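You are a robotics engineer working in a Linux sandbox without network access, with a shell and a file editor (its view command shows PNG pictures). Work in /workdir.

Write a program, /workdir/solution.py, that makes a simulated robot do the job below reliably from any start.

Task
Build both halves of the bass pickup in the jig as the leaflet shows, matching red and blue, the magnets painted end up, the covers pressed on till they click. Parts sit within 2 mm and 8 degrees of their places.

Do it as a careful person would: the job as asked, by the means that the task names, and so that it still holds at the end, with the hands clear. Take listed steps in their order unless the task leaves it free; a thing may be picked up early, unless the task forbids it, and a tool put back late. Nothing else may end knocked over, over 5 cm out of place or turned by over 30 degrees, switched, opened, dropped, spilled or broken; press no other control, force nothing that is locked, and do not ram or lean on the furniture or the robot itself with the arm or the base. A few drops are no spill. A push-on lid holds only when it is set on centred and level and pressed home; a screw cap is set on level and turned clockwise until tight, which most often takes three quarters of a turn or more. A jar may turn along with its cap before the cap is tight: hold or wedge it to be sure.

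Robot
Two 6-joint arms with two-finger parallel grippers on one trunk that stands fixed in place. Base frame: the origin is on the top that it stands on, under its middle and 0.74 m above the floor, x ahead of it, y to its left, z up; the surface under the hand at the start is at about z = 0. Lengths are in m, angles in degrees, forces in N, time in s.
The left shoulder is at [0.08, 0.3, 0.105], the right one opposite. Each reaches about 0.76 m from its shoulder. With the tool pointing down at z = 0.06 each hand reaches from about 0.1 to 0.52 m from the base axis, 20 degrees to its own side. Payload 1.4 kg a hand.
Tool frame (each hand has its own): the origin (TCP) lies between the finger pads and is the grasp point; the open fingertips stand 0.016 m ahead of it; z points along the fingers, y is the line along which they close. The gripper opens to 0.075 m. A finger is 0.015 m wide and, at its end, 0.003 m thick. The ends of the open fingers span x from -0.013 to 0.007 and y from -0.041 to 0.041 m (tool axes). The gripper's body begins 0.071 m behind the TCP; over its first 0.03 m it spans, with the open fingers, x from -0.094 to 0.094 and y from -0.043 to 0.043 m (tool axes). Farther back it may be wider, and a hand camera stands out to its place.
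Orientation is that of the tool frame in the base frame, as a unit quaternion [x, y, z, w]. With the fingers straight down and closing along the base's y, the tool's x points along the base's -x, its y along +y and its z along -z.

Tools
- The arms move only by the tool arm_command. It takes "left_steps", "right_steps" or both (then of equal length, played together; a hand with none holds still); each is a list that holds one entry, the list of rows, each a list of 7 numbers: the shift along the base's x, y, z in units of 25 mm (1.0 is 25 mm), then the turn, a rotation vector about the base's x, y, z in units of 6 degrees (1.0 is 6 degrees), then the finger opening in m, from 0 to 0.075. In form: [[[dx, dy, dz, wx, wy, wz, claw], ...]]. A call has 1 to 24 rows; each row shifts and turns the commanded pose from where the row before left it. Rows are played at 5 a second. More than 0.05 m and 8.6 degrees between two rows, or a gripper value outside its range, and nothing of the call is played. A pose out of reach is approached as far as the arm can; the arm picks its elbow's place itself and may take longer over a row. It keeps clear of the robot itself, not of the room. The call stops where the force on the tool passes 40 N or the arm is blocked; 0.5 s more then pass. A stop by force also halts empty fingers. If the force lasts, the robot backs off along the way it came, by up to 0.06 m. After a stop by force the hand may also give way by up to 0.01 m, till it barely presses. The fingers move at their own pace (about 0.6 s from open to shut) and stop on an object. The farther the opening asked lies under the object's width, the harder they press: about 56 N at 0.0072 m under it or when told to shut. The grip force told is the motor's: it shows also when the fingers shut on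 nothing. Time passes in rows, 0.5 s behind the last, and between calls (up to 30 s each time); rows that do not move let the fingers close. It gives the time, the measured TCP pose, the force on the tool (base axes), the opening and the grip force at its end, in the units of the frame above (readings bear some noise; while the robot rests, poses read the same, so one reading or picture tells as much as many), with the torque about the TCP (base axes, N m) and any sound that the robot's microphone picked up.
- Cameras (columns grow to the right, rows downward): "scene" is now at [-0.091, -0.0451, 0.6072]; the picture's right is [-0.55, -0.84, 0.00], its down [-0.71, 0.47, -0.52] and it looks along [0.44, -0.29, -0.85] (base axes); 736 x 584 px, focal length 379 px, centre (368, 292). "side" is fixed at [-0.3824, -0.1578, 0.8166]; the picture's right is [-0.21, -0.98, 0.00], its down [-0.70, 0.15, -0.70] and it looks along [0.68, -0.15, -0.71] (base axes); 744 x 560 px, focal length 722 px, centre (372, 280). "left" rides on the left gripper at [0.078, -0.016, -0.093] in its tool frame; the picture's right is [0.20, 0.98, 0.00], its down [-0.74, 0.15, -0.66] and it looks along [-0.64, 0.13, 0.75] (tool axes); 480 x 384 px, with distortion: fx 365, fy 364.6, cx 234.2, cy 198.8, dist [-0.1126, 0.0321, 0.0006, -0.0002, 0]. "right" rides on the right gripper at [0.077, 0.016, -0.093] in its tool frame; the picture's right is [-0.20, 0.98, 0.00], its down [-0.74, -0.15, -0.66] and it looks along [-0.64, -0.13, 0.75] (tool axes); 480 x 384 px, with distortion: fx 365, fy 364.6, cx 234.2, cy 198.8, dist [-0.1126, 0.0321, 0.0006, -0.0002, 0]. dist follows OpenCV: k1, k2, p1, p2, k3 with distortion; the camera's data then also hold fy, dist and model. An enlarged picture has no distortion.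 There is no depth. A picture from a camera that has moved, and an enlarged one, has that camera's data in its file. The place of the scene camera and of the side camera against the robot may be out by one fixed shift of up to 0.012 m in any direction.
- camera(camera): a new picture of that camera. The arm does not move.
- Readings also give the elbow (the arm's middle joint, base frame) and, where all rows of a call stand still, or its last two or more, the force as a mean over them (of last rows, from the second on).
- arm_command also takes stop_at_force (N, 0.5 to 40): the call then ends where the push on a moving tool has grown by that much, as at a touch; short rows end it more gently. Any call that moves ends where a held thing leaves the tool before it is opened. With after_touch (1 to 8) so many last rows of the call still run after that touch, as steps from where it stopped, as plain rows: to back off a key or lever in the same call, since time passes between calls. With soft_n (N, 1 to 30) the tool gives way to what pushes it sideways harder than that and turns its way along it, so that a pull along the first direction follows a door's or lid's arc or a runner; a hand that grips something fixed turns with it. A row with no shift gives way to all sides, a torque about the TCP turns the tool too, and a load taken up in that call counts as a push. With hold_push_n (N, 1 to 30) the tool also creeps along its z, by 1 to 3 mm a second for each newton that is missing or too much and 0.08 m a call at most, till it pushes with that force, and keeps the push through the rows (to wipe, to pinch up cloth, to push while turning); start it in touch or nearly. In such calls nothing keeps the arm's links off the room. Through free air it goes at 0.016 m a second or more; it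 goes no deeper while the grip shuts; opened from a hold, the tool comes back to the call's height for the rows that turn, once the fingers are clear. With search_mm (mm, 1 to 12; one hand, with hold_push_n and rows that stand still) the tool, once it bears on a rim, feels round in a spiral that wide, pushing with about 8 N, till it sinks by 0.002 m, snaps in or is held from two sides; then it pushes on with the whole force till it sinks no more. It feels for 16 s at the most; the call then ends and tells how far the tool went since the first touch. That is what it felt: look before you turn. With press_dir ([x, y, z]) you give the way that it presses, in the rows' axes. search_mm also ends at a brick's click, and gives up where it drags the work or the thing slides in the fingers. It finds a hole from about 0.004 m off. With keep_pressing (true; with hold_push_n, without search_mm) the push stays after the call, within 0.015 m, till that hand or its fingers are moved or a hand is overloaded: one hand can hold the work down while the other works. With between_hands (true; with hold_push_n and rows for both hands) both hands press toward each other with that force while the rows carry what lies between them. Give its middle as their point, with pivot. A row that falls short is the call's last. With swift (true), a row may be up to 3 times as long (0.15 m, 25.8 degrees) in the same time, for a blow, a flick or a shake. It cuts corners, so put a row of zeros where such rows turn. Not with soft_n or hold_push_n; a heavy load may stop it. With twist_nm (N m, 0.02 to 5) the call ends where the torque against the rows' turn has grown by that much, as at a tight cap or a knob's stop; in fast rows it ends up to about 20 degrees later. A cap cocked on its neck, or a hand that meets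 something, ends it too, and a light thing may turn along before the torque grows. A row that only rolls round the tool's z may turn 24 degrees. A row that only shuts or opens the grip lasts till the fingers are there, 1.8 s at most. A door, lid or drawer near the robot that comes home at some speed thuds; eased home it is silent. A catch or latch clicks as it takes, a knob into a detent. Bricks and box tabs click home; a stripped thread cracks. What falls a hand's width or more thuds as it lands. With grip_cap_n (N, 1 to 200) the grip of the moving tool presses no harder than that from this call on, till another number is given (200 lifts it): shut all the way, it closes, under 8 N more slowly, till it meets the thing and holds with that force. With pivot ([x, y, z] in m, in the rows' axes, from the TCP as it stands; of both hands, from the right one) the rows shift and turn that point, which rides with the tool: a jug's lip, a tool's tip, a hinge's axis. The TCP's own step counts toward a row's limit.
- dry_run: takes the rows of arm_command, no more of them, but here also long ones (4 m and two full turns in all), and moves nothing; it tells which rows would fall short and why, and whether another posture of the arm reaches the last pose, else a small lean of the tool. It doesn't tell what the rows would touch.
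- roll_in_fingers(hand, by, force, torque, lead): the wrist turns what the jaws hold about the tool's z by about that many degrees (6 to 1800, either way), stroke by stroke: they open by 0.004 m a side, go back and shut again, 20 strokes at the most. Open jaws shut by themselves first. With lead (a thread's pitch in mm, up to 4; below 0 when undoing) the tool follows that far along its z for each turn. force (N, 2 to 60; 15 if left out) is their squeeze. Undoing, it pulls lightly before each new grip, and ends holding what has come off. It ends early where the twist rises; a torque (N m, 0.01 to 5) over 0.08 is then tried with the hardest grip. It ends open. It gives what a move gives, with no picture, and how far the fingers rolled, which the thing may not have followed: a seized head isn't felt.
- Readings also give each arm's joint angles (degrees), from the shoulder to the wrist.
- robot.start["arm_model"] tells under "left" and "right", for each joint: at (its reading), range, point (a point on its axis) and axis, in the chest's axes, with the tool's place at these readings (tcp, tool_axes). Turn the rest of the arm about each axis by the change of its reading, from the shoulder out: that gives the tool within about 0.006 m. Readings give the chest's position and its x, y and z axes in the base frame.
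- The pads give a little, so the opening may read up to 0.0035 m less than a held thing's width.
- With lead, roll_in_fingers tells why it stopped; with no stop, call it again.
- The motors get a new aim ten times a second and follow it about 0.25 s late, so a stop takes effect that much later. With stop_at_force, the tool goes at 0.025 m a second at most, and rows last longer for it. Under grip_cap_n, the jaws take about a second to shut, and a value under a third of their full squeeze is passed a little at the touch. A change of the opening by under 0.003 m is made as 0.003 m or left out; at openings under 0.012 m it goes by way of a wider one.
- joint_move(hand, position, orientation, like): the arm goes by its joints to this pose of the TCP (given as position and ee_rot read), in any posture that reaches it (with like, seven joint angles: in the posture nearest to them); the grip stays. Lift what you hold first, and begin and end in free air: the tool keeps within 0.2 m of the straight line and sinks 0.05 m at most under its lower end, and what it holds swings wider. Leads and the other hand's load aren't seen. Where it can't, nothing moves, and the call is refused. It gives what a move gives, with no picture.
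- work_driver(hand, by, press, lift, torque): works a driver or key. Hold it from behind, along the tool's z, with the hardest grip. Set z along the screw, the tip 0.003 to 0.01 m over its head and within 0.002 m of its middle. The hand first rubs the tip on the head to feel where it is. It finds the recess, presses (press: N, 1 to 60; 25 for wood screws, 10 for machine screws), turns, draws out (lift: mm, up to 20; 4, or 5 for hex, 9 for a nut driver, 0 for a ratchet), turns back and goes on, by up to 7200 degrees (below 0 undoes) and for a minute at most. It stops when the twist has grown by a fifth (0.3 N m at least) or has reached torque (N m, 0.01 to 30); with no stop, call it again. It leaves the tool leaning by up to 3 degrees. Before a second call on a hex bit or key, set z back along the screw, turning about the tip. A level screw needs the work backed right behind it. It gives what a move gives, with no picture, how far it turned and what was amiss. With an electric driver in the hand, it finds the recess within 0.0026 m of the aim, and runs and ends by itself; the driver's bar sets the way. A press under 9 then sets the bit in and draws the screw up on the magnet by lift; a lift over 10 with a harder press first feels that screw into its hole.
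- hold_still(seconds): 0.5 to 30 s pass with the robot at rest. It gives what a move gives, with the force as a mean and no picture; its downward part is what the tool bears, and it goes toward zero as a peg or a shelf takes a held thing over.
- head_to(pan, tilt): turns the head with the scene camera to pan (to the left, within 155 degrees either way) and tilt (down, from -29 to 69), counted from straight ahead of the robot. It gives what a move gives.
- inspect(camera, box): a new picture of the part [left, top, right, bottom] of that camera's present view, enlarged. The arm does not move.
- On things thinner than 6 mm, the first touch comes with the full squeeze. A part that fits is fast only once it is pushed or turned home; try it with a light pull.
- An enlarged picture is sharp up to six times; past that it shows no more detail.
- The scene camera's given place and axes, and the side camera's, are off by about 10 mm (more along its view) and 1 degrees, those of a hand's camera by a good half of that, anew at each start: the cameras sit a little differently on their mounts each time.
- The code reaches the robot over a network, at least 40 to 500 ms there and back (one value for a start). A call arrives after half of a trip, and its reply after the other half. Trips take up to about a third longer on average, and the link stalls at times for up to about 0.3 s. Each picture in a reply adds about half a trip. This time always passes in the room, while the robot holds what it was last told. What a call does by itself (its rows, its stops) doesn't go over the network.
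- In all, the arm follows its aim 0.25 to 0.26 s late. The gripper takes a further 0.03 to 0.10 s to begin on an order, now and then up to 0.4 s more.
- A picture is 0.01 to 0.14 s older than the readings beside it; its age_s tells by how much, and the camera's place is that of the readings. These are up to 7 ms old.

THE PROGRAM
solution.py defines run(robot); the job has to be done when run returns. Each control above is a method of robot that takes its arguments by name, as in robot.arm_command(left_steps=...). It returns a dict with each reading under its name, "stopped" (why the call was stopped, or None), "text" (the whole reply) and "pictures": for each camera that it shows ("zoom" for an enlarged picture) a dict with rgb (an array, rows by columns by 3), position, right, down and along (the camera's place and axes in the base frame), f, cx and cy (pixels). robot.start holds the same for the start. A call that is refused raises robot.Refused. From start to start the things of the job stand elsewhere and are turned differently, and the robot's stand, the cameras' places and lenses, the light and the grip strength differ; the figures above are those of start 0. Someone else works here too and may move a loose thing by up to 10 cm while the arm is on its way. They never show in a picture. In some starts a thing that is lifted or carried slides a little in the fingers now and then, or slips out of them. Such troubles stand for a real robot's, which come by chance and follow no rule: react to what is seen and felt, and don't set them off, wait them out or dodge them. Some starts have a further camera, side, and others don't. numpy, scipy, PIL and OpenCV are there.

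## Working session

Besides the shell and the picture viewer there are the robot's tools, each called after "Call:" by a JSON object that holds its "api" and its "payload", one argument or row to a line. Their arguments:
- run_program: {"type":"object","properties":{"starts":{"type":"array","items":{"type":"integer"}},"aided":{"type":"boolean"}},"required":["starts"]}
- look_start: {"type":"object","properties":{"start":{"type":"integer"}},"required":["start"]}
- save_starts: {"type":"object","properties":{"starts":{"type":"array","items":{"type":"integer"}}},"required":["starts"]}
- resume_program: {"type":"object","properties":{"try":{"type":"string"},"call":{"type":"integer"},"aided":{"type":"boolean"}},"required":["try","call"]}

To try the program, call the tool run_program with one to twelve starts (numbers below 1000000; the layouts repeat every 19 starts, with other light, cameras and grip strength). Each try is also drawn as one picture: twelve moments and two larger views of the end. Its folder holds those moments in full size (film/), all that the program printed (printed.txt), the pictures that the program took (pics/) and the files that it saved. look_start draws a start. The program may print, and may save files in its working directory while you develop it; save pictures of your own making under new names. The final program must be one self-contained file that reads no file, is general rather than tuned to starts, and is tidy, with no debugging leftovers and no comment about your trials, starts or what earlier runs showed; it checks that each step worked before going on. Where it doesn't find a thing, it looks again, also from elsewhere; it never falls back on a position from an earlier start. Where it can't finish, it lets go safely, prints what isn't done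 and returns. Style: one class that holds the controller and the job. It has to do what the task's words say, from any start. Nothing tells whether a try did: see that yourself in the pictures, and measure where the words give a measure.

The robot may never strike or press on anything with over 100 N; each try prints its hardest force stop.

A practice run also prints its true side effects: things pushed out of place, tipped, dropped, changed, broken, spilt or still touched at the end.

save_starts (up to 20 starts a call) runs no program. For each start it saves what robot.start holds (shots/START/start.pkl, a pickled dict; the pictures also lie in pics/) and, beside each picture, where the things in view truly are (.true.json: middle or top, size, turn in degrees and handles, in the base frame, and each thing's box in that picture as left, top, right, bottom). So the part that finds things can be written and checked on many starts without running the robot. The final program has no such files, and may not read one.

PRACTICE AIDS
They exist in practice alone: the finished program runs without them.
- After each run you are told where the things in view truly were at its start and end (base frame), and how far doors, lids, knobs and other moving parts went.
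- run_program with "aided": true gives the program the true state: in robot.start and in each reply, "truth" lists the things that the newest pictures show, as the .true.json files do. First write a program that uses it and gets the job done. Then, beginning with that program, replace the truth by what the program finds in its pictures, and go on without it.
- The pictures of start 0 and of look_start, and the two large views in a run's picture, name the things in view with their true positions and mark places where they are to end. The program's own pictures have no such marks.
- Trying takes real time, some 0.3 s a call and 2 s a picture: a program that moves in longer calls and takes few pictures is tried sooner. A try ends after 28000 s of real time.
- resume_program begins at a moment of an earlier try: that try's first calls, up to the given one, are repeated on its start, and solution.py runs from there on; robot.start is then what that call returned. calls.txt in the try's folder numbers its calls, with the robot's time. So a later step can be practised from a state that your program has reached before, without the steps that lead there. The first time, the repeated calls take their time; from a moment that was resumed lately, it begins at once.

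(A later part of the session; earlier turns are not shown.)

```bash
cd /workdir && cat src/p_job.py
```

```text
    # ------------------------------------------------------------ handling parts

    def hover(self, thing, seat):
        """Brings an open hand over a thing, and returns the plan for taking it."""
        for leeway in (1.0, 0.4):
            refused = []
            for plan in self.plans(thing, seat, self.arms):
                if not any(other.arm is plan.arm and apart(other.tool, plan.tool) < 3 for other in refused):
                    self.engage(plan.arm)
                    plan.arm.opening, plan.leeway = float(plan.opening), leeway
                    if self.travel(plan.arm, thing.pose @ plan.tool, CARRY_HEIGHT, leeway):
                        return plan
                    refused.append(plan)
        self.give_up_on(thing, "is out of the hands' reach")

    def aim(self, thing, seat):
        """Hovers over a thing till the plan for it still holds after a look from near, and returns that plan."""
        for needed in np.linspace(0.5, -SQUEEZE, 5):
            plan, kind = self.hover(thing, seat), thing.kind
            arm, planned = plan.arm, thing.pose @ plan.tool
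            self.note(self.look(arm), self.fingers(arm))
            self.relocate(arm, thing, 5)
            tool = thing.pose @ plan.tool
            if (thing.kind == kind and apart(planned, tool) < 50
                    and self.room_at(arm, tool, plan.opening, self.obstacles(arm, thing), 40) > needed
                    and self.first_refused(arm, postures_round(posture_for(arm, tool), plan.leeway)) is None):
                return plan
        raise Setback(f"there is no sure way to take the {thing.kind}")

    def pick(self, thing, seat):
        """Takes a loose thing and lifts it."""
        plan = self.aim(thing, seat)
        arm, planned = plan.arm, thing.pose @ plan.tool
        self.shunned.append(planned)
        self.settle(arm, raised(planned, 15), 3)
        self.relocate(arm, thing, 2)
        if apart(planned, thing.pose @ plan.tool) > 40:
            raise Setback(f"the {thing.kind} lies otherwise than it seemed")
        self.settle(arm, thing.pose @ plan.tool)
        if thing.kind == "fallen magnet":       # so low that the fingertips have to feel for what it lies on
            self.touch_down(arm, 2)
            thing.pose[2, 3] = (self.tool(arm) @ plan.hold)[2, 3] + TIP_HEIGHTS[thing.kind]
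        self.set_fingers(arm, 0, grip_cap_n=GRIP)
        if not -4 < arm.gap - plan.width < 1.5:
            raise Setback(f"the fingers missed the {thing.kind}")
        self.forget(thing)
        self.shunned.pop()
        miss = coordinates(inv(self.tool(arm)) @ thing.pose @ inv(plan.hold))
        arm.load, arm.hold = thing, pose(*miss * (1, 0, 1, 0, 1, 0)) @ plan.hold      # the pads centre and square it
        if plan.use == "stand up":
            thing.kind, arm.hold = "magnet", arm.hold @ FALLEN
        self.rise(arm, CARRY_HEIGHT)
        return plan

    def let_go(self, arm):
        arm.load = None
        self.set_fingers(arm, min(arm.gap + 12, 75))
        self.rise(arm, max(30, 80 - self.tool(arm)[2, 3]))

    def put_down(self, arm, seat):
        """Sets the load down where it can be taken well."""
        self.measure_hold(arm)
        for goal in islice(self.free_spots(arm, seat), 20):
            if not self.travel(arm, goal @ inv(arm.hold), CARRY_HEIGHT):
                continue
            self.measure_hold(arm)
            self.note(self.look(arm), self.fingers(arm) + [grown(body_of(arm.load), 3)])
            if self.room_for_load(arm, goal) > 2:
                self.settle(arm, raised(goal, 5) @ inv(arm.hold), 1.5)
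                self.touch_down(arm)
                arm.load.pose = levelled(self.tool(arm) @ arm.hold, 0)
                self.loose.append(arm.load)
                self.let_go(arm)
                return
        raise Setback(f"there is no room to set the {arm.load.kind} down")

    def fetch(self, seat):
        """Gets a part for the seat into the builder's hand, held so that it can go in."""
        def bother(thing):
            return norm(thing.pose[:2, 3] - seat_pose(seat, self.jig)[:2, 3]) + 2000 * max(0, 1.45 - thing.trust)

        for _ in range(6):
            if self.outdated or not self.stock(sort_of(seat)):
                self.search(sort_of(seat))
            thing = min(self.stock(sort_of(seat)), key=bother)
            riders = [other for other in self.loose
                      if "magnet" in other.kind and thing.kind in FLOORS and rests_on(other.pose[:3, 3], thing)]
            plan = self.pick(riders[0], None) if riders else self.pick(thing, seat)
            if plan.direct:
                return
            self.put_down(plan.arm, None if riders else seat)
        raise Setback(f"the {seat.kind} could not be taken in a way that fits the jig")

    def insert(self, seat):
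        """Guides the builder's load into its seat, measuring both in the same pictures, and lets go of it."""
        arm, load, depth = self.builder, self.builder.load, ENTRY_DEPTHS[seat.kind]
        goal, jig = self.approach(seat, arm.hold, self.tall_obstacles(arm)), self.jig
        if goal is None or not self.travel(arm, goal @ inv(arm.hold), max(depth + 22, CARRY_HEIGHT - goal[2, 3])):
            raise Setback(f"the {seat.kind} can't be brought to the jig as it is held")
        seat.visited = True

        def miss():
            load.pose = self.tool(arm) @ arm.hold
            return coordinates(inv(goal) @ load.pose)

        def measure(thorough=False):
            nonlocal goal, jig
            view = self.look(arm, apply(jig, (*NESTS[seat.half], 28)), 130 if thorough else 110)
            if (thorough or seat.kind != "magnet") and not self.measure_hold(arm, None if thorough else view):
                raise Setback(f"the {seat.kind} is not to be made out in the fingers")
            miss()
            jig = self.measure_jig(arm, view, jig, load, thorough)
            if seat.kind == "magnet":
                self.measure_seated(view, jig, seat.base, self.fingers(arm) + [body_of(load)])
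            goal = turned_like(seat.kind, seat_pose(seat, jig), load.pose)
            return miss()

        for side in SIDE_STEPS:
            measure(thorough=True)
            for _ in range(3):
                self.straight(arm, raised(goal, depth + 3.5) @ inv(arm.hold), 0.3)
                if abs(miss()[2] - depth - 3.5) < 2 and np.abs(miss()[3:]).max() < 1.2 * DEG:
                    break
            for _ in range(2):
                measure()
                if not self.trim(arm, arm.hold, raised(goal, depth) @ pose(*side), (np.inf, 0.35, 0.35, 0.35)):
                    break
            self.nudge(arm, self.tool(arm) @ arm.hold, raised(goal, depth - 3.5), (0, np.inf, np.inf, np.inf),
                       speed=0.06, free=False)
            if miss()[2] < depth - 1 or norm(miss()[:2] - side) < 1.2:
                self.straight(arm, raised(goal, 3 if seat.kind == "magnet" else -3) @ inv(arm.hold), 0.15, free=False)
            left = measure()
            if left[2] < SEATED[seat.kind] and norm(left[:2]) < 2.5 and norm(left[3:5]) < 4 * DEG:
                self.let_go(arm)
                return
            if seat.kind == "magnet":       # it stands on the coil, which tells its distance from the camera
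                load.pose[:3, 3] = at_height((self.tool(arm) @ arm.mount)[:3, 3], load.pose[:3, 3], goal[2, 3] + depth)
                arm.hold = inv(self.tool(arm)) @ load.pose
            self.rise(arm, depth + 8 - miss()[2])
        raise Setback(f"the {seat.kind} would not go in")

    def revisit(self, seat):
        """Brings the builder's empty hand back over a seat."""
        arm = self.builder
        self.engage(arm)
        arm.opening = 42.0
        for tilt in (0, 10, 18):
            hold = inv(pose(z=20, ry=-tilt * DEG) @ pose(z=FINGERTIP) @ DOWN)
            goal = self.approach(seat, hold, self.tall_obstacles(arm))
            if goal is not None and self.travel(arm, goal @ inv(hold), 25):
                return
        raise Setback("the hand can't be brought over the jig")

    def seated_part(self, seat):
        """The part that the hand's camera shows in the seat, or None. One that lies askew counts as loose."""
        arm, part = self.builder, make_thing(seat.kind, seat.colour, seat_pose(seat, np.eye(4)))
        for thing in self.stock(sort_of(seat)):
            if norm((thing.pose - self.jig @ part.pose)[:2, 3]) < SIZES[seat.kind][1]:
                self.forget(thing)
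        if seat.kind == "cover" and self.clicks > seat.clicks:
            return part
        view = self.look(arm, apply(self.jig, (*NESTS[seat.half], 28)), 120)
        jig = self.measure_jig(arm, view, self.jig, make_thing(seat.kind, None, self.jig @ part.pose), True)
        if seat.kind == "magnet":
            self.measure_seated(view, jig, seat.base, self.fingers(arm) + [body_of(part, jig)])
            mouth = raised(seat_pose(seat, jig), SIZES["coil"][2])
            return part if hole_is_empty(view, mouth, self.fingers(arm)) is False else None
        level = self.measure_seated(view, jig, part, self.fingers(arm))
        blockers = self.fingers(arm) + bracket_bodies(jig) + [body_of(other, jig) for other in self.built]
        free = fit_thing(view, make_thing(seat.kind, seat.colour, level.pose), (2, 3, 3, 2), 1.5, blockers)
        proud = apply(inv(level.pose), corners_of(make_thing(seat.kind, None, free.pose)))[::2, 2].max()
        if free.share > max(0.6, level.share + 0.08) and free.merit > 1.2 * level.merit and proud > SEATED[seat.kind] + 0.6:
            self.loose.append(make_thing(seat.kind, seat.colour, free.pose))
            return None
        return part if level.share > 0.55 or (free.share > 0.65 and apart(level.pose, free.pose) < 8) else None

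    def press(self, seat, place):
        """Presses with both fingertips on a cover, at that place along it, until it clicks or the force is high."""
        arm, hold = self.builder, inv(pose(place + 1, 0, SIZES["cover"][2] + FINGERTIP) @ DOWN)
        goal = turned_like("cover", seat_pose(seat, self.jig), self.tool(arm) @ hold)
        arm.opening = 16.0
        self.settle(arm, raised(goal, 14) @ inv(hold), 2)
        view = self.look(arm, goal[:3, 3], 110)
        jig = self.measure_jig(arm, view, self.jig, make_thing("cover", None, raised(goal, 1)), True)
        goal = turned_like("cover", seat_pose(seat, jig), goal)
        self.settle(arm, raised(goal, 6) @ inv(hold))
        self.nudge(arm, self.tool(arm), goal @ inv(hold), 0.5, speed=0.08, free=False)
        rest, lead = arm.command, -jacobian(arm, links(arm, arm.angles), apply(goal, (place, 0, 0)))[2] / STIFFNESS
        for push in range(4, 45, 4):
            self.play(arm, [rest + lead * force for force in (push - 2, push, push, push)])
            if self.clicks > seat.clicks or arm.force[2] > 33:
                break
        self.play(arm, [rest + lead * force for force in np.linspace(push, 0, 6)])
        self.rise(arm, 30)

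    def recover(self):
        """Brings the arms back to a known state, empty or with the load lifted."""
        for arm in self.arms:
            if is_parked(arm):
                continue
            self.regain(arm)
            if arm.opening == 0 and (arm.load is None or arm.gap < 3):
                arm.load, self.outdated = None, self.outdated or arm.load is not None
                self.set_fingers(arm, min(arm.gap + 12, 75))
            if self.tool(arm)[2, 3] < 75:
                self.rise(arm, 85 - self.tool(arm)[2, 3])

    def persist(self, step, *arguments, attempts=10):
        """Does a step, and begins it anew after each setback."""
        for attempt in range(attempts):
            try:
                if attempt:
                    self.recover()
                return step(*arguments)
            except (Setback, self.robot.Refused) as setback:
                print(f"Setback: {setback}")
        raise Failure("there were too many setbacks")

    # ------------------------------------------------------------ the job

    def prepare(self):
        self.search()
        self.builder = min(self.arms, key=lambda arm: norm(arm.points[0, :2] - self.jig[:2, 3]))
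        self.calibrate(self.builder)
        if not self.builder.sightings:
            raise Setback("the hand's camera does not show the jig")

    def unload(self, seat=None):
        for arm in self.arms:
            if arm.load is not None:
                self.put_down(arm, seat if seat and sort_of(arm.load) == sort_of(seat) else None)

    def fill(self, seat):
        """Puts a part into the seat, going on from wherever a setback has left that, and returns the part."""
        self.unload(seat)
        part = None
        if seat.visited:
            self.revisit(seat)
            part = self.seated_part(seat)
        if part is None:
            self.outdated, seat.visited = self.outdated or seat.visited, False
            self.fetch(seat)
            self.insert(seat)
            part = self.seated_part(seat)
        if part is not None and seat.kind == "cover":
            for place in (0, 8, -8):
                if self.clicks == seat.clicks:
                    self.press(seat, place)
            if self.clicks == seat.clicks:
                seat.visited = False
                self.loose.append(make_thing("cover", None, raised(self.jig @ part.pose, 1)))
                raise Setback("the cover did not click")
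        if part is None:
            raise Setback(f"the {seat.kind} is not in its place")
        return part

    def install(self, kind, colour, half, base, offset):
        """Puts one part into its seat, at that offset from the base part or the jig."""
        seat = SimpleNamespace(kind=kind, colour=colour, half=half, base=base, offset=offset,
                               visited=False, clicks=self.clicks)
        self.built.append(self.persist(self.fill, seat))
        return self.built[-1]

    def build(self):
        """The leaflet's steps, in its order."""
        self.persist(self.prepare)
        plates = {half: self.install("plate", None, half, None, pose(*NESTS[half], JIG_TOP)) for half in NESTS}
        coils = {half: self.install("coil", half, half, plates[half], pose(z=PLATE_FLOOR)) for half in NESTS}
        for half in NESTS:
            for x in HOLES:
                self.install("magnet", half, half, coils[half], pose(x))
        for half in NESTS:
            self.install("cover", None, half, coils[half], pose(z=SIZES["plate"][2] - PLATE_FLOOR))

    def stand_down(self):
        """Sets down what is still held, and takes the hands clear."""
        self.unload()
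        for arm in self.arms:
            self.park(arm)

    def run(self):
        try:
            self.build()
        except Failure as failure:
            built = [part.kind for part in self.built]
            missing = [f"{count - built.count(kind)} {kind}(s)" for kind, count in PART_COUNTS.items()
                       if built.count(kind) < count]
            print(f"Not done, because {failure}. Still to go in: {', '.join(missing)}.")
            with suppress(Setback, self.robot.Refused):
                self.recover()
        try:
            self.persist(self.stand_down, attempts=3)
        except Failure:
            print("The hands could not be taken clear.")
```

```bash
cd /workdir && cat src/n_look.py
```

```text
    # ------------------------------------------------------------ looking

    def overview(self, camera):
        """A fixed camera's whole view, pieced together from enlarged pictures."""
        plain = self.robot.camera(camera=camera)["pictures"][camera]
        zoom, size = int(np.ceil(1100 / plain["f"])), np.array(plain["rgb"].shape[1::-1])
        whole = {key: plain[key] for key in ("position", "right", "down", "along")}
        whole.update({key: zoom * plain[key] for key in ("f", "cx", "cy")}, rgb=cv2.resize(plain["rgb"], zoom * size))
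        for tile in np.ndindex(zoom, zoom):
            left, top, right, bottom = np.r_[tile * size // zoom, np.add(tile, 1) * size // zoom].tolist()
            piece = self.robot.inspect(camera=camera, box=[left, top, right, bottom])["pictures"]["zoom"]
            gain, scale = plain["rgb"][top:bottom, left:right].mean() / piece["rgb"].mean(), whole["f"] / piece["f"]
            shift = [whole[key] - 0.5 - scale * (piece[key] - 0.5) for key in ("cx", "cy")]
            cv2.warpAffine(cv2.convertScaleAbs(piece["rgb"], alpha=gain), np.c_[scale * np.eye(2), shift],
                           zoom * size, whole["rgb"], borderMode=cv2.BORDER_TRANSPARENT)
        return make_view(whole)

    def look(self, arm, point=None, span=None):
        """The hand camera's view; given a point, enlarged to that span round it."""
        camera, lens = self.tool(arm) @ arm.mount, arm.lens
        if point is None:
            picture = self.robot.camera(camera=arm.name)["pictures"][arm.name]
        else:
            seen = apply(inv(camera), point)
            half = lens.size / 2 * min(1, span * lens.focal[0] / max(seen[2], 1) / lens.size[0])
            middle = np.clip(project(lens, seen), half, lens.size - half)
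            area = np.r_[middle - half, middle + half].round().astype(int).tolist()
            picture = self.robot.inspect(camera=arm.name, box=area)["pictures"]["zoom"]
        view = make_view(picture)
        view.pose = camera
        return view

    def look_at(self, arm, thing, margin):
        return self.look(arm, corners_of(thing).mean(axis=0), 2.5 * (max(SIZES[thing.kind][0], 9) + margin))

    def fingers(self, arm):
        squeeze = 2.0 if arm.opening == 0 else 0.0
        return [planes(apply(self.tool(arm), corners)) for corners in finger_bodies(arm.gap + squeeze)]

    def fixed_views(self):
        """Views from the head and the side, each set right by where it shows the jig."""
        pan, tilt = self.robot.start["head pan, tilt"]
        for arm in self.arms:
            self.park(arm)
        for camera, turn in (("scene", 0), ("side", 0), ("scene", -50), ("scene", 50)):
            if camera not in self.robot.start["pictures"]:
                continue
            self.robot.head_to(pan=float(pan + turn), tilt=68.0 if turn else float(tilt))
            view = self.overview(camera)
            seen = spot_jig(view, self.built)
            if seen is not None:
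                self.jig = levelled(seen, 0) if self.jig is None else self.jig
                self.corrections[camera] = inv(view.pose) @ self.jig @ inv(seen) @ view.pose
            view.pose = view.pose @ self.corrections[camera]
            if self.jig is not None:
                leaflet = spot_leaflet(view) if self.leaflet is None or (camera, turn) == ("scene", 0) else None
                self.leaflet = self.leaflet if leaflet is None else leaflet
                yield view, []

    def take_stand(self, arm, tool):
        """Takes the open hand to a pose for a look, if there is ample room. Returns whether it did."""
        posture, arm.opening = posture_for(arm, tool), 75.0
        return (posture is not None and clearance(balls_at(arm, posture, 75), self.obstacles(arm)) > 15
                and self.travel(arm, tool))

    def hand_views(self):
        """Views from both hands as they sweep over the table round the jig."""
        for arm in self.arms:
            for radius, way in ((170, 1), (340, -1)):
                for bearing in np.radians(np.arange(-140, 141, 28)) * way:
                    tool = pose(*arm.points[0, :2], 130, rz=bearing) @ pose(radius, ry=-radius / 4000) @ DOWN
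                    if norm(tool[:2, 3] - self.jig[:2, 3]) < 480:
                        self.engage(arm)
                        if self.take_stand(arm, tool):
                            yield self.look(arm), self.fingers(arm)

    def fixed_things(self):
        """The jig, its labels and the parts in it."""
        labels = [make_thing("label", colour, pose(x, LABEL_ROW, JIG_TOP)) for colour, (x, _) in NESTS.items()]
        return [make_thing(thing.kind, thing.colour, self.jig @ thing.pose)
                for thing in (make_thing("jig", None, np.eye(4)), *labels, *self.built)]

    def note(self, view, blockers, lost=None):
        """Adds the loose things in a view to those that are known, and corrects those that it shows from near."""
        if self.leaflet is not None:
            blockers = blockers + [planes(apply(self.leaflet, LEAFLET_ZONE))]
        unmatched = list(self.loose)
        for thing in spot_things(view, blockers + self.trunk, self.loose, self.fixed_things(), lost):
            place = thing.pose[:3, 3]
            gaps = [norm(other.pose[:3, 3] - place) if sort_of(other) == sort_of(thing) else np.inf for other in unmatched]
            if min(gaps, default=np.inf) > 20:
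                thing.trust -= 0.5 * sum(norm(mirage - place) < 20 for mirage in self.mirages)
                self.loose.append(thing)
                self.tabletop.append(place[:2])
                continue
            known = unmatched.pop(np.argmin(gaps))
            if norm(place - view.pose[:3, 3]) < 270:
                known.kind, known.pose = thing.kind, turned_like(thing.kind, thing.pose, known.pose)

    def forget(self, thing):
        self.loose = [other for other in self.loose if other is not thing]

    def give_up_on(self, thing, reason):
        self.forget(thing)
        self.mirages.append(thing.pose[:3, 3])
        raise Setback(f"the {thing.kind} {reason}")

    def stock(self, sort):
        return [thing for thing in self.loose if sort in (None, sort_of(thing))]

    def search(self, sort=None):
        """Looks round, from one place after another, until a thing of that sort (else of any) shows clearly."""
        for views in (self.fixed_views, self.hand_views):
            for view, blockers in views():
                self.note(view, blockers, sort)
                self.outdated = False
                if any(thing.trust > 1 for thing in self.stock(sort)):
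                    return
            if self.jig is None:
                raise Setback("the jig is nowhere to be seen")
        if not self.stock(sort):
            raise Failure("the part is nowhere to be seen")

    def find_mount(self, arm):
        """Measures where the camera sits on the hand from how it sees the fingers."""
        view = self.look(arm)
        fit = max((fit_around(view, lambda eye: finger_edges(eye, arm.gap), pose(*view.pose[:3, 2] * depth) @ self.tool(arm),
                              [6, 6, 6, 0.4, 0.4, 0.4], (5, 3, 2, 1, 1)) for depth in (0, -9, 9, -18, 18)),
                  key=lambda fit: fit.merit)
        if fit.share > arm.mount_share:
            arm.mount, arm.mount_share = inv(fit.pose) @ view.pose, fit.share

    def sight_jig(self, arm):
        """Finds the jig in the hand's view, and corrects the arm's model by it."""
        view, blockers = self.look(arm), self.fingers(arm) + [body_of(part, self.jig) for part in self.built]
        steps = (0,) if arm.sightings else (0, -30, 30)
        fit = max((fit_around(view, jig_edges, self.jig @ pose(x, y), [20, 20, 10, 4, 4, 6], (10, 6, 4, 3, 2, 1, 1), blockers)
                   for x in steps for y in steps), key=lambda fit: fit.merit)
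        if fit.share > (0.7 if arm is self.builder else 0.53):
            arm.sightings.append((arm.angles - arm.offset, inv(view.pose) @ fit.pose))
            fit_arm(arm, self.jig)

    def calibrate(self, arm):
        """Shows the jig to the hand's camera from two sides."""
        outward, ready = self.jig[:2, 3] - arm.points[0, :2], tool_pose(arm, READY)[:3, 3] - arm.shift
        short, arm.sightings = max(0, norm(outward) - 350), []
        for turn in (-40, 40, -20, 20, 0):
            tool = (pose(*self.jig[:2, 3], 115, rz=np.arctan2(outward[1], outward[0]))
                    @ pose(-short, ry=-short / 1200) @ pose(rz=turn * DEG / (1 + short / 60)) @ DOWN)
            if len(arm.sightings) < 2 and self.take_stand(arm, tool):
                if arm.mount_share < 0.8:
                    self.find_mount(arm)
                self.sight_jig(arm)
        if arm is self.builder:         # the robot's own frame lies where the readings place it
            self.trunk = trunk_bodies((tool_pose(arm, READY + arm.offset)[:3, 3] - ready) * (1, 1, 0), self.arms)

    def relocate(self, arm, thing, doubt):
        """Measures a loose thing that lies within the doubt of where it is noted."""
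        view = self.look_at(arm, thing, 10 + 2 * doubt)
        fit = fit_loose(view, thing, doubt, self.fingers(arm), self.loose + self.fixed_things())
        if fit.share < 0.55:
            self.give_up_on(thing, "is not where it was")
        thing.kind, thing.pose = fit.kind, turned_like(fit.kind, fit.pose, thing.pose)

    def measure_hold(self, arm, view=None):
        """Measures how the load sits in the fingers, in which it may have slid. Returns whether it was made out."""
        load, fits = arm.load, []
        load.pose = self.tool(arm) @ arm.hold
        doubts, view = (1, 5) if view else (3, 6), view or self.look_at(arm, load, 8)
        for doubt, tip in zip(doubts, (1.5, 6)):
            if not fits or fits[0].share < 0.6:
                fits.append(fit_thing(view, load, (doubt, doubt, tip, 1), doubt, self.fingers(arm)))
        fit = fits[-1] if fits[-1].merit > 1.3 * fits[0].merit else fits[0]
        if fit.share < 0.35:
            return False
        if "magnet" in load.kind:       # too small for its size to tell its distance
            sight = fit.pose[:3, 3] - view.pose[:3, 3]
            fit.pose[:3, 3] += sight * (norm(load.pose[:3, 3] - view.pose[:3, 3]) / norm(sight) - 1)
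        load.pose, arm.hold = fit.pose, inv(self.tool(arm)) @ fit.pose
        return True

    def measure_jig(self, arm, view, jig, newcomer, thorough=False):
        """The jig's pose in a close view, part of which the newcomer may hide."""
        blockers = self.fingers(arm) + [body_of(newcomer)] + [grown(body_of(part, jig), 0.5) for part in self.built]
        fit = (fit_around if thorough else fit_edges)(view, jig_edges, jig, [4, 4, 2, 0.6, 0.6, 1], (3, 2, 1, 0.5), blockers)
        if fit.share < 0.55:
            if thorough:
                raise Setback("the jig is not to be made out")
            return self.measure_jig(arm, view, jig, newcomer, True)
        return fit.pose

    def measure_seated(self, view, jig, part, blockers):
        """Fits a part that sits in the jig with some play, and notes its pose if it is clear."""
        blockers = blockers + bracket_bodies(jig) + [body_of(other, jig) for other in self.built if other is not part]
        fit = (fit_edges if part.kind == "plate" else fit_around)(
            view, edges_of(part), jig @ part.pose, [0.7, 0.7, 0.1, 0.2, 0.2, 1], (1.2, 0.7, 0.4), blockers)
        if fit.share > 0.7 and fit.merit > 20:
            part.pose = levelled(inv(jig) @ fit.pose, part.pose[2, 3])
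        return fit
```

```bash
cd /workdir && cat src/e_spot.py src/f_grasp.py
```

```text
# ---------------------------------------------------------------- spotting things by their colour

CELL = 2.0
MAP_HEIGHT = 12.0
SORTS = {("holder", None): ("brown", 2), ("cover", None): ("cream", 2), ("coil", "red"): ("red", 1),
         ("coil", "blue"): ("blue", 1), ("plate", None): ("brass", 2), ("magnet", "red"): ("red", 4),
         ("magnet", "blue"): ("blue", 4)}       # kind and colour: shade and count
FLOORS = {"jig": JIG_TOP, "holder": 12.0, "plate": PLATE_FLOOR, "coil": 14.0, "cover": 12.0}


def colour_map(view):
    """The view as a map from above, its cells sorted by how their colour differs from the table's wood."""
    eye = view.pose[:3, 3]
    border = on_plane(view, np.mgrid[0:1:5j, 0:1:5j].reshape(2, -1).T * view.size, MAP_HEIGHT)[:, :2]
    low = np.max([border.min(axis=0), eye[:2] - 2 * eye[2], (-500, -1100)], axis=0)
    high = np.min([border.max(axis=0), eye[:2] + 2 * eye[2], (900, 1100)], axis=0)
    x, y = np.meshgrid(*(np.arange(a, b, CELL) for a, b in zip(low, high)))
    points = np.dstack([x, y, np.full_like(x, MAP_HEIGHT)])
    pixels = project(view, apply(inv(view.pose), points))
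    seen = in_picture(view, pixels, 0)
    red, green, blue = np.moveaxis(np.log(sample(view.rgb, pixels) + 6), 2, 0)
    greener, bluer = green - red, blue - green
    woody = seen & (greener > -0.55) & (greener < -0.15) & (bluer > -0.9) & (bluer < -0.3) & (red > 4.2)
    usual = [np.median(channel[woody]) if woody.sum() > 0.05 * seen.sum() else value
             for channel, value in ((greener, -0.34), (bluer, -0.55), (green, 4.6))]
    greener, bluer, lighter = greener - usual[0], bluer - usual[1], green - usual[2]
    woody = 1.0 * (seen & (np.abs(greener) < 0.12) & (np.abs(bluer) < 0.2))
    greener, bluer, lighter = (channel - cv2.blur(channel * woody, (90, 90)) / (cv2.blur(woody, (90, 90)) + 0.02)
                               for channel in (greener, bluer, lighter))
    masks = {"red": (greener < -0.25) & (bluer > 0.1) & (red > 3.8),
             "blue": (bluer > 0.7) & (greener + bluer > 1.15) & (blue > 3.7),
             "brass": (2 * greener - bluer > 0.16) & (greener > -0.2) & (np.hypot(greener, bluer) > 0.15),
             "cream": (greener > 0.17) & (bluer > 0.1) & (lighter > 0.25),
             "brown": (np.abs(greener) < 0.25) & (bluer > 0.06) & (bluer < 0.5) & (lighter < 0),
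             "wood": (np.abs(greener) < 0.12) & (np.abs(bluer) < 0.2)}
    return SimpleNamespace(points=points, eye=eye, masks={name: np.float32(mask & seen) for name, mask in masks.items()})


def patches(chart, shade, half_length, half_width, height):
    """Pose on the table and clearness of each patch of this shade and size."""
    reach = int((np.hypot(half_length, half_width) + 14) / CELL)
    y, x = np.mgrid[-reach:reach + 1, -reach:reach + 1] * CELL
    turns, scores = np.arange(0, np.pi, np.pi / 18 if half_length > half_width else np.pi), []
    for turn in turns:
        beyond = np.maximum(np.abs(x * np.cos(turn) + y * np.sin(turn)) - half_length,
                            np.abs(y * np.cos(turn) - x * np.sin(turn)) - half_width)
        inside, around = beyond < 0, (beyond > 2) & (beyond < 9)
        scores.append(cv2.filter2D(chart.masks[shade], -1, inside / inside.sum() - 1.5 * around / around.sum()))
    best = cv2.blur(np.max(scores, axis=0), (3, 3)) * (cv2.blur(chart.masks["wood"], (70, 70)) > 0.1)
    result = []
    while best.max() > 0.3 and len(result) < 40:
        row, column = np.unravel_index(best.argmax(), best.shape)
        turn = turns[np.argmax([score[row, column] for score in scores])]
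        result.append((pose(*at_height(chart.eye, chart.points[row, column], height)[:2], rz=turn), best.max()))
        cv2.circle(best, (int(column), int(row)), int((half_length + 6) / CELL), 0, -1)
    return result


def spot_jig(view, parts):
    """The pose of the jig with these parts on it, found from the red and the blue label, or None."""
    chart, fits = colour_map(view), []
    reds, blues = (patches(chart, colour, 32, 9, JIG_TOP) for colour in NESTS)
    for red, blue in ((red[:2, 3], blue[:2, 3]) for red, _ in reds for blue, _ in blues):
        if 80 < norm(blue - red) < 112:
            guess = pose(*(red + blue) / 2, rz=np.arctan2(*(blue - red)[::-1])) @ pose(y=31)
            fits.append(fit_around(view, jig_edges, guess, [20, 20, 12, 1.2, 1.2, 6], (6, 4, 2, 1, 1),
                                   [body_of(part, guess) for part in parts]))
    best = max(fits, key=lambda fit: fit.merit, default=None)
    return best.pose if best and best.share > 0.6 else None


def spot_leaflet(view):
    """The pose of the leaflet's foot, found among the straight borders of the table's wood, or None."""
    chart, fits = colour_map(view), []
    wood = cv2.medianBlur(np.uint8(255 * chart.masks["wood"]), 9)
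    border = cv2.morphologyEx(wood, cv2.MORPH_GRADIENT, np.ones((3, 3)))
    lines = cv2.HoughLinesP(border, 1, DEG, 70, minLineLength=200 / CELL, maxLineGap=40 / CELL)
    for line in () if lines is None else lines.reshape(-1, 2, 2):
        ends = at_height(chart.eye, chart.points[line[:, 1], line[:, 0]], 0)
        frame = pose(*ends.mean(axis=0), rz=np.arctan2(*(ends[1] - ends[0])[1::-1]))
        frame = frame @ pose(rz=np.pi * (apply(inv(frame), chart.eye)[1] > 0))
        slack = norm(ends[1] - ends[0]) / 2 - LEAFLET[1, 0]
        fits += [fit_edges(view, leaflet_edges, frame @ pose(shift), [50, 50, 5, 1, 1, 8], (30, 20, 10, 5, 3))
                 for shift in (-slack, 0, slack)]
    best = max(fits, key=lambda fit: fit.merit, default=None)
    return best.pose if best and best.share > 0.45 else None


def fit_thing(view, thing, spread, doubt, blockers, rounds=2):
    """Fits a thing that lies within the doubt of its pose. spread: across, up (mm), lean and turn (degrees).

    Rims have parallel edges that a fit can mix up, so it is begun anew beside, before and behind its result.
    """
    across, up, tip, turn = spread
    spread, model = [across, across, up, tip, tip, 0.05 if thing.kind == "magnet" else turn], edges_of(thing)
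    reaches = [doubt] + [reach for reach in (3, 2, 1.2, 0.7, 0.4, 0.3) if reach < doubt]
    best = fit_around(view, model, thing.pose, spread, reaches, blockers)
    sight = best.pose[:3, 3] - view.pose[:3, 3]
    shifts = [(0, 0), (-1.5, 0), (1.5, 0), (-3, 0), (3, 0), (0, -1.8), (0, 1.8)]
    for _ in range(rounds if best.share > 0.3 else 0):
        guesses = [pose(*sight * scale) @ best.pose @ pose(*shift) for shift in shifts for scale in (0, -0.025, 0.025)]
        rival = max((fit_edges(view, model, guess, spread, (1.0, 0.6, 0.3), blockers, thing.pose) for guess in guesses),
                    key=lambda fit: fit.merit)
        if rival.merit < 1.04 * best.merit:
            break
        best = rival
    return best


def hole_is_empty(view, mouth, blockers):
    """Whether a coil's hole shows dark where a magnet's painted top would be seen; None if that is hidden."""
    eye = view.pose[:3, 3]
    spot = at_height(eye, apply(mouth, (0, 0, 2.5)), mouth[2, 3])
    points = np.vstack([spot + box(0.8, 0.8, 0, 0)[::2], apply(mouth, box(2, 9, 0, 0)[::2])])
    pixels = project(view, apply(inv(view.pose), points))
    colours, seen = np.log(sample(view.rgb, pixels[None])[0] + 6), in_picture(view, pixels) & ~hidden(points, blockers, eye)
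    if seen[:4].all() and seen[4:].any():
        return bool(norm(colours[:4].mean(axis=0) - colours[4:][seen[4:]], axis=1).min() > 1.3)
    return None


def rests_on(point, support):
    return (np.abs(apply(inv(support.pose), point)[:2]) < np.subtract(SIZES[support.kind][:2], 3)).all()


def stood(eye, point, height, supports, kind):
    """Where the point truly lies that is seen there and is that high over the underside of a thing of this kind."""
    floors = [0.0]
    for support in supports:
        floor = support.pose[2, 3] + FLOORS.get(support.kind, 0) - 6 * ((kind, support.kind) == ("magnet", "holder"))
        if support.kind in FLOORS and rests_on(at_height(eye, point, floor + height), support):
            floors.append(floor)
    return at_height(eye, point, max(floors) + height)


def paint_near(view, point, colour):
    """The middle of the dab of that paint which is seen near the point."""
    points = apply(inv(view.pose), point) + np.mgrid[-24:25, -24:25, :1].T[0]
    paint = np.log(sample(view.rgb, project(view, points)) + 20) @ PAINT[colour]
    dab = (cv2.GaussianBlur(paint, (0, 0), 3) - cv2.GaussianBlur(paint, (0, 0), 7))[10:-10, 10:-10]
    return apply(view.pose, points[10:-10, 10:-10][np.unravel_index(dab.argmax(), dab.shape)])


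def tumbles(view, thing, supports):
    """The other ways in which a thing that is seen there may lie, each with the spread for its fit."""
    eye = view.pose[:3, 3]
    if thing.kind in PAINT_MIDDLES:
        paint = paint_near(view, apply(thing.pose, PAINT_MIDDLES[thing.kind]), thing.colour)
        for kind, middle in PAINT_MIDDLES.items():
            place = stood(eye, paint, middle[2], supports, kind)
            for turn in np.radians(range(0, 1 if kind == "magnet" else 360, 30)):
                yield make_thing(kind, thing.colour, pose(*place, rz=turn) @ inv(pose(*middle))), (4, 2, 1, 20)
    elif thing.kind != "holder":
        top = SIZES[thing.kind][2]
        for rise, tip in product((4, 12), [(0, 0), (0, 0.25), (0, -0.25), *product((0.4, -0.4), (0, 0.2, -0.2))]):
            place = at_height(eye, apply(thing.pose, (0, 0, top)), thing.pose[2, 3] + top + rise)
            frame = pose(*place, rz=heading(thing.pose)) @ pose(0, 0, 0, *tip) @ pose(z=-top)
            yield make_thing(thing.kind, thing.colour, frame), (8, 8, 12, 10)


def fit_loose(view, thing, doubt, blockers, supports, tumbled=True):
    """Fits a loose thing as it is noted and, if that fits poorly, as it may have tumbled. The fit tells the kind."""
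    fit, kind = fit_thing(view, thing, (2 * doubt, 2, 1.5, 8), doubt, blockers), thing.kind
    if tumbled and fit.share < 0.75 and fit.in_sight > 0.4:
        rivals = [(fit_thing(view, rival, spread, 3, blockers, rounds=0), rival, spread)
                  for rival, spread in tumbles(view, make_thing(kind, thing.colour, fit.pose), supports)]
        for rough, rival, spread in sorted(rivals, key=lambda entry: entry[0].share)[-1:]:
            rival.pose = rough.pose
            fine = fit_thing(view, rival, spread, 1, blockers)
            if fine.share > max(0.65, fit.share + 0.12):
                fit, kind = fine, rival.kind
    fit.kind, fit.pose = kind, fit.pose if lean(fit.pose) > 4 * DEG and "magnet" not in kind else levelled(fit.pose)
    return fit


def spot_things(view, blockers, known, fixed, lost):
    """The loose things in a view. They may rest on known or fixed things, and a lost sort may have tumbled."""
    chart, things = colour_map(view), []
    for (kind, colour), (shade, count) in SORTS.items():
        if list(map(sort_of, fixed)).count((kind, colour)) == count:
            continue
        height, small, tumbled = SIZES[kind][2], kind == "magnet", (kind, colour) == lost
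        for guess, score in patches(chart, shade, *SIZES[kind]):
            supports = [other for other in (*things, *known, *fixed) if small or other.kind == "jig"]
            top = stood(chart.eye, apply(guess, (0, 0, height)), height, supports, kind)[None]
            taken = [body_of(other) for other in things if not small or other.colour == colour]
            taken += [body_of(other) for other in fixed
                      if (other.colour == colour if colour else kind in (other.kind, "holder"))]
            if hidden(top, blockers, chart.eye)[0] or hidden(at_height(chart.eye, top, 0), taken, chart.eye, 2)[0]:
                continue
            guess[:3, 3] = top[0] - (0, 0, height)
            fit = fit_loose(view, make_thing(kind, colour, guess), 2.5 if small else 4, blockers, supports, tumbled)
            if fit.share > max(0.55, 1.15 - score) and fit.in_sight > 0.4:
                if fit.kind == kind and abs(fit.pose[2, 3] - guess[2, 3]) < 4 and lean(fit.pose) < DEG:
                    fit.pose[2, 3] = guess[2, 3]
                things.append(make_thing(fit.kind, colour, fit.pose, fit.share + score))
    return things


# ---------------------------------------------------------------- ways to take a part

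TILTS = (0, 10, -10, 18, -20, 27, -30, 35, 41, 46, 50)
TIP_HEIGHTS = {"plate": 2.5, "coil": 7.0, "magnet": 11.0, "cover": 4.0,
               "fallen magnet": 0.5}                                         # of the fingertips over the underside
ENTRY_DEPTHS = {"plate": BRACKET_HEIGHT, "coil": 5.0, "magnet": 14.0, "cover": 9.0}
SEATED = {"plate": 1.5, "coil": 1.8, "magnet": 10.8, "cover": 5.5}           # how high over its seat it may be let go
SIDE_STEPS = ((0, 0), (0, 0), (0.9, 0), (-0.9, 0), (0, 0.7), (0, -0.7))      # where each try at a seat aims
GRIP = 30.0
CARRY_HEIGHT = 52.0
RELAY_COST = 60.0
SQUEEZE = 3.0               # how far the fingers may seem to overlap a neighbour where there is no other way


def make_grasps(tips, tilt, width, use, cost):
    """Grasps that end with the fingertips there, the hand leaning about them toward its camera's side.

    They come with a wide or a narrow opening and, for cramped places, off-centre or askew, which the pads set right.
    """
    tool, slack = pose(ry=-tilt * DEG) @ pose(1, 0, FINGERTIP) @ DOWN, min(75 - width, 30) / 2 - 3
    ways = [(22, pose(), 0), (12, pose(), 5)]
    ways += [(30, pose(y=side * slack), 120) for side in (1, -1) if width > 20]
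    ways += [(30, pose(rz=side * 20 * DEG), 140) for side in (1, -1) if 20 < width < 40]
    return [SimpleNamespace(tool=tips @ offset @ tool, hold=inv(tips @ tool), width=width, opening=min(width + play, 75),
                            use=use, cost=cost + extra) for play, offset, extra in ways]


def grasps(thing):
    """The ways to take a thing: the tool's pose against it, its pose in the shut hand, width, opening, use and cost.

    A grasp serves to insert the thing, to stand it up, or only to move it to a better place.
    """
    half_length, half_width, _ = SIZES[thing.kind]
    if thing.kind == "magnet":
        for turn, tilt in product(range(0, 360, 15), TILTS):
            yield from make_grasps(pose(z=TIP_HEIGHTS["magnet"], rz=turn * DEG), tilt, 2 * half_width,
                                   "insert" if -10 <= tilt <= 18 else "move", 0.6 * abs(tilt))
        return
    fallen, lowest = thing.kind == "fallen magnet", corners_of(thing)[:, 2].min()
    for turn, tilt in product((0, 90, 180, 270), TILTS + (-38,) * fallen):
        lengthwise = turn % 180 == 90
        across, along = ((0,), (0, 4.5, -3)) if fallen else ((0, -6, 6, -19, 19), (0, -7))
        for shift in along if lengthwise else across:
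            tips = pose(2.5 * (fallen and not lengthwise), rz=turn * DEG) @ pose(
                shift, 0, TIP_HEIGHTS[thing.kind] + 6 * np.sin(abs(tilt) * DEG))
            use, cost = "move", 0.6 * abs(tilt) + abs(shift) + 15 * lengthwise + RELAY_COST * fallen
            if fallen and (turn, tilt) in ((0, -38), (180, 41)):
                use, cost = "stand up", 0
            elif -10 <= tilt <= 18 and abs(shift) < 8 and not lengthwise and not fallen:
                use = "insert"
            for grasp in make_grasps(tips, tilt, 2 * (half_length if lengthwise else half_width), use, cost):
                hand = apply(thing.pose @ grasp.tool, np.vstack([*finger_bodies(grasp.opening), GRIPPER_BODY]))
                if lean(thing.pose) < DEG or hand[:, 2].min() > lowest - 2:
                    yield grasp


def eased(hold):
    """The slight lean that a load is given when it is set down, where the hand would else lean onto the table."""
    hand = inv(hold) @ DOWN
    axis, limit = np.cross(hand[:3, 2], (0, 0, 1)), (46 if hand[2, 0] > 0 else 42) * DEG
    return pose(0, 0, 0, *axis / max(norm(axis), 0.1) * max(0, lean(hand) - limit))


def seat_pose(seat, jig):
    """Where a part belongs, given the jig's pose."""
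    return jig @ (seat.offset if seat.base is None else seat.base.pose @ seat.offset)


def turned_like(kind, frame, other):
    """Of the poses that are the same for this kind of part, the one that is turned most like the other."""
    turn = heading(inv(frame) @ other) * (kind != "fallen magnet")
    return frame @ pose(rz=turn if kind == "magnet" else turn - wrap(turn, np.pi))
```

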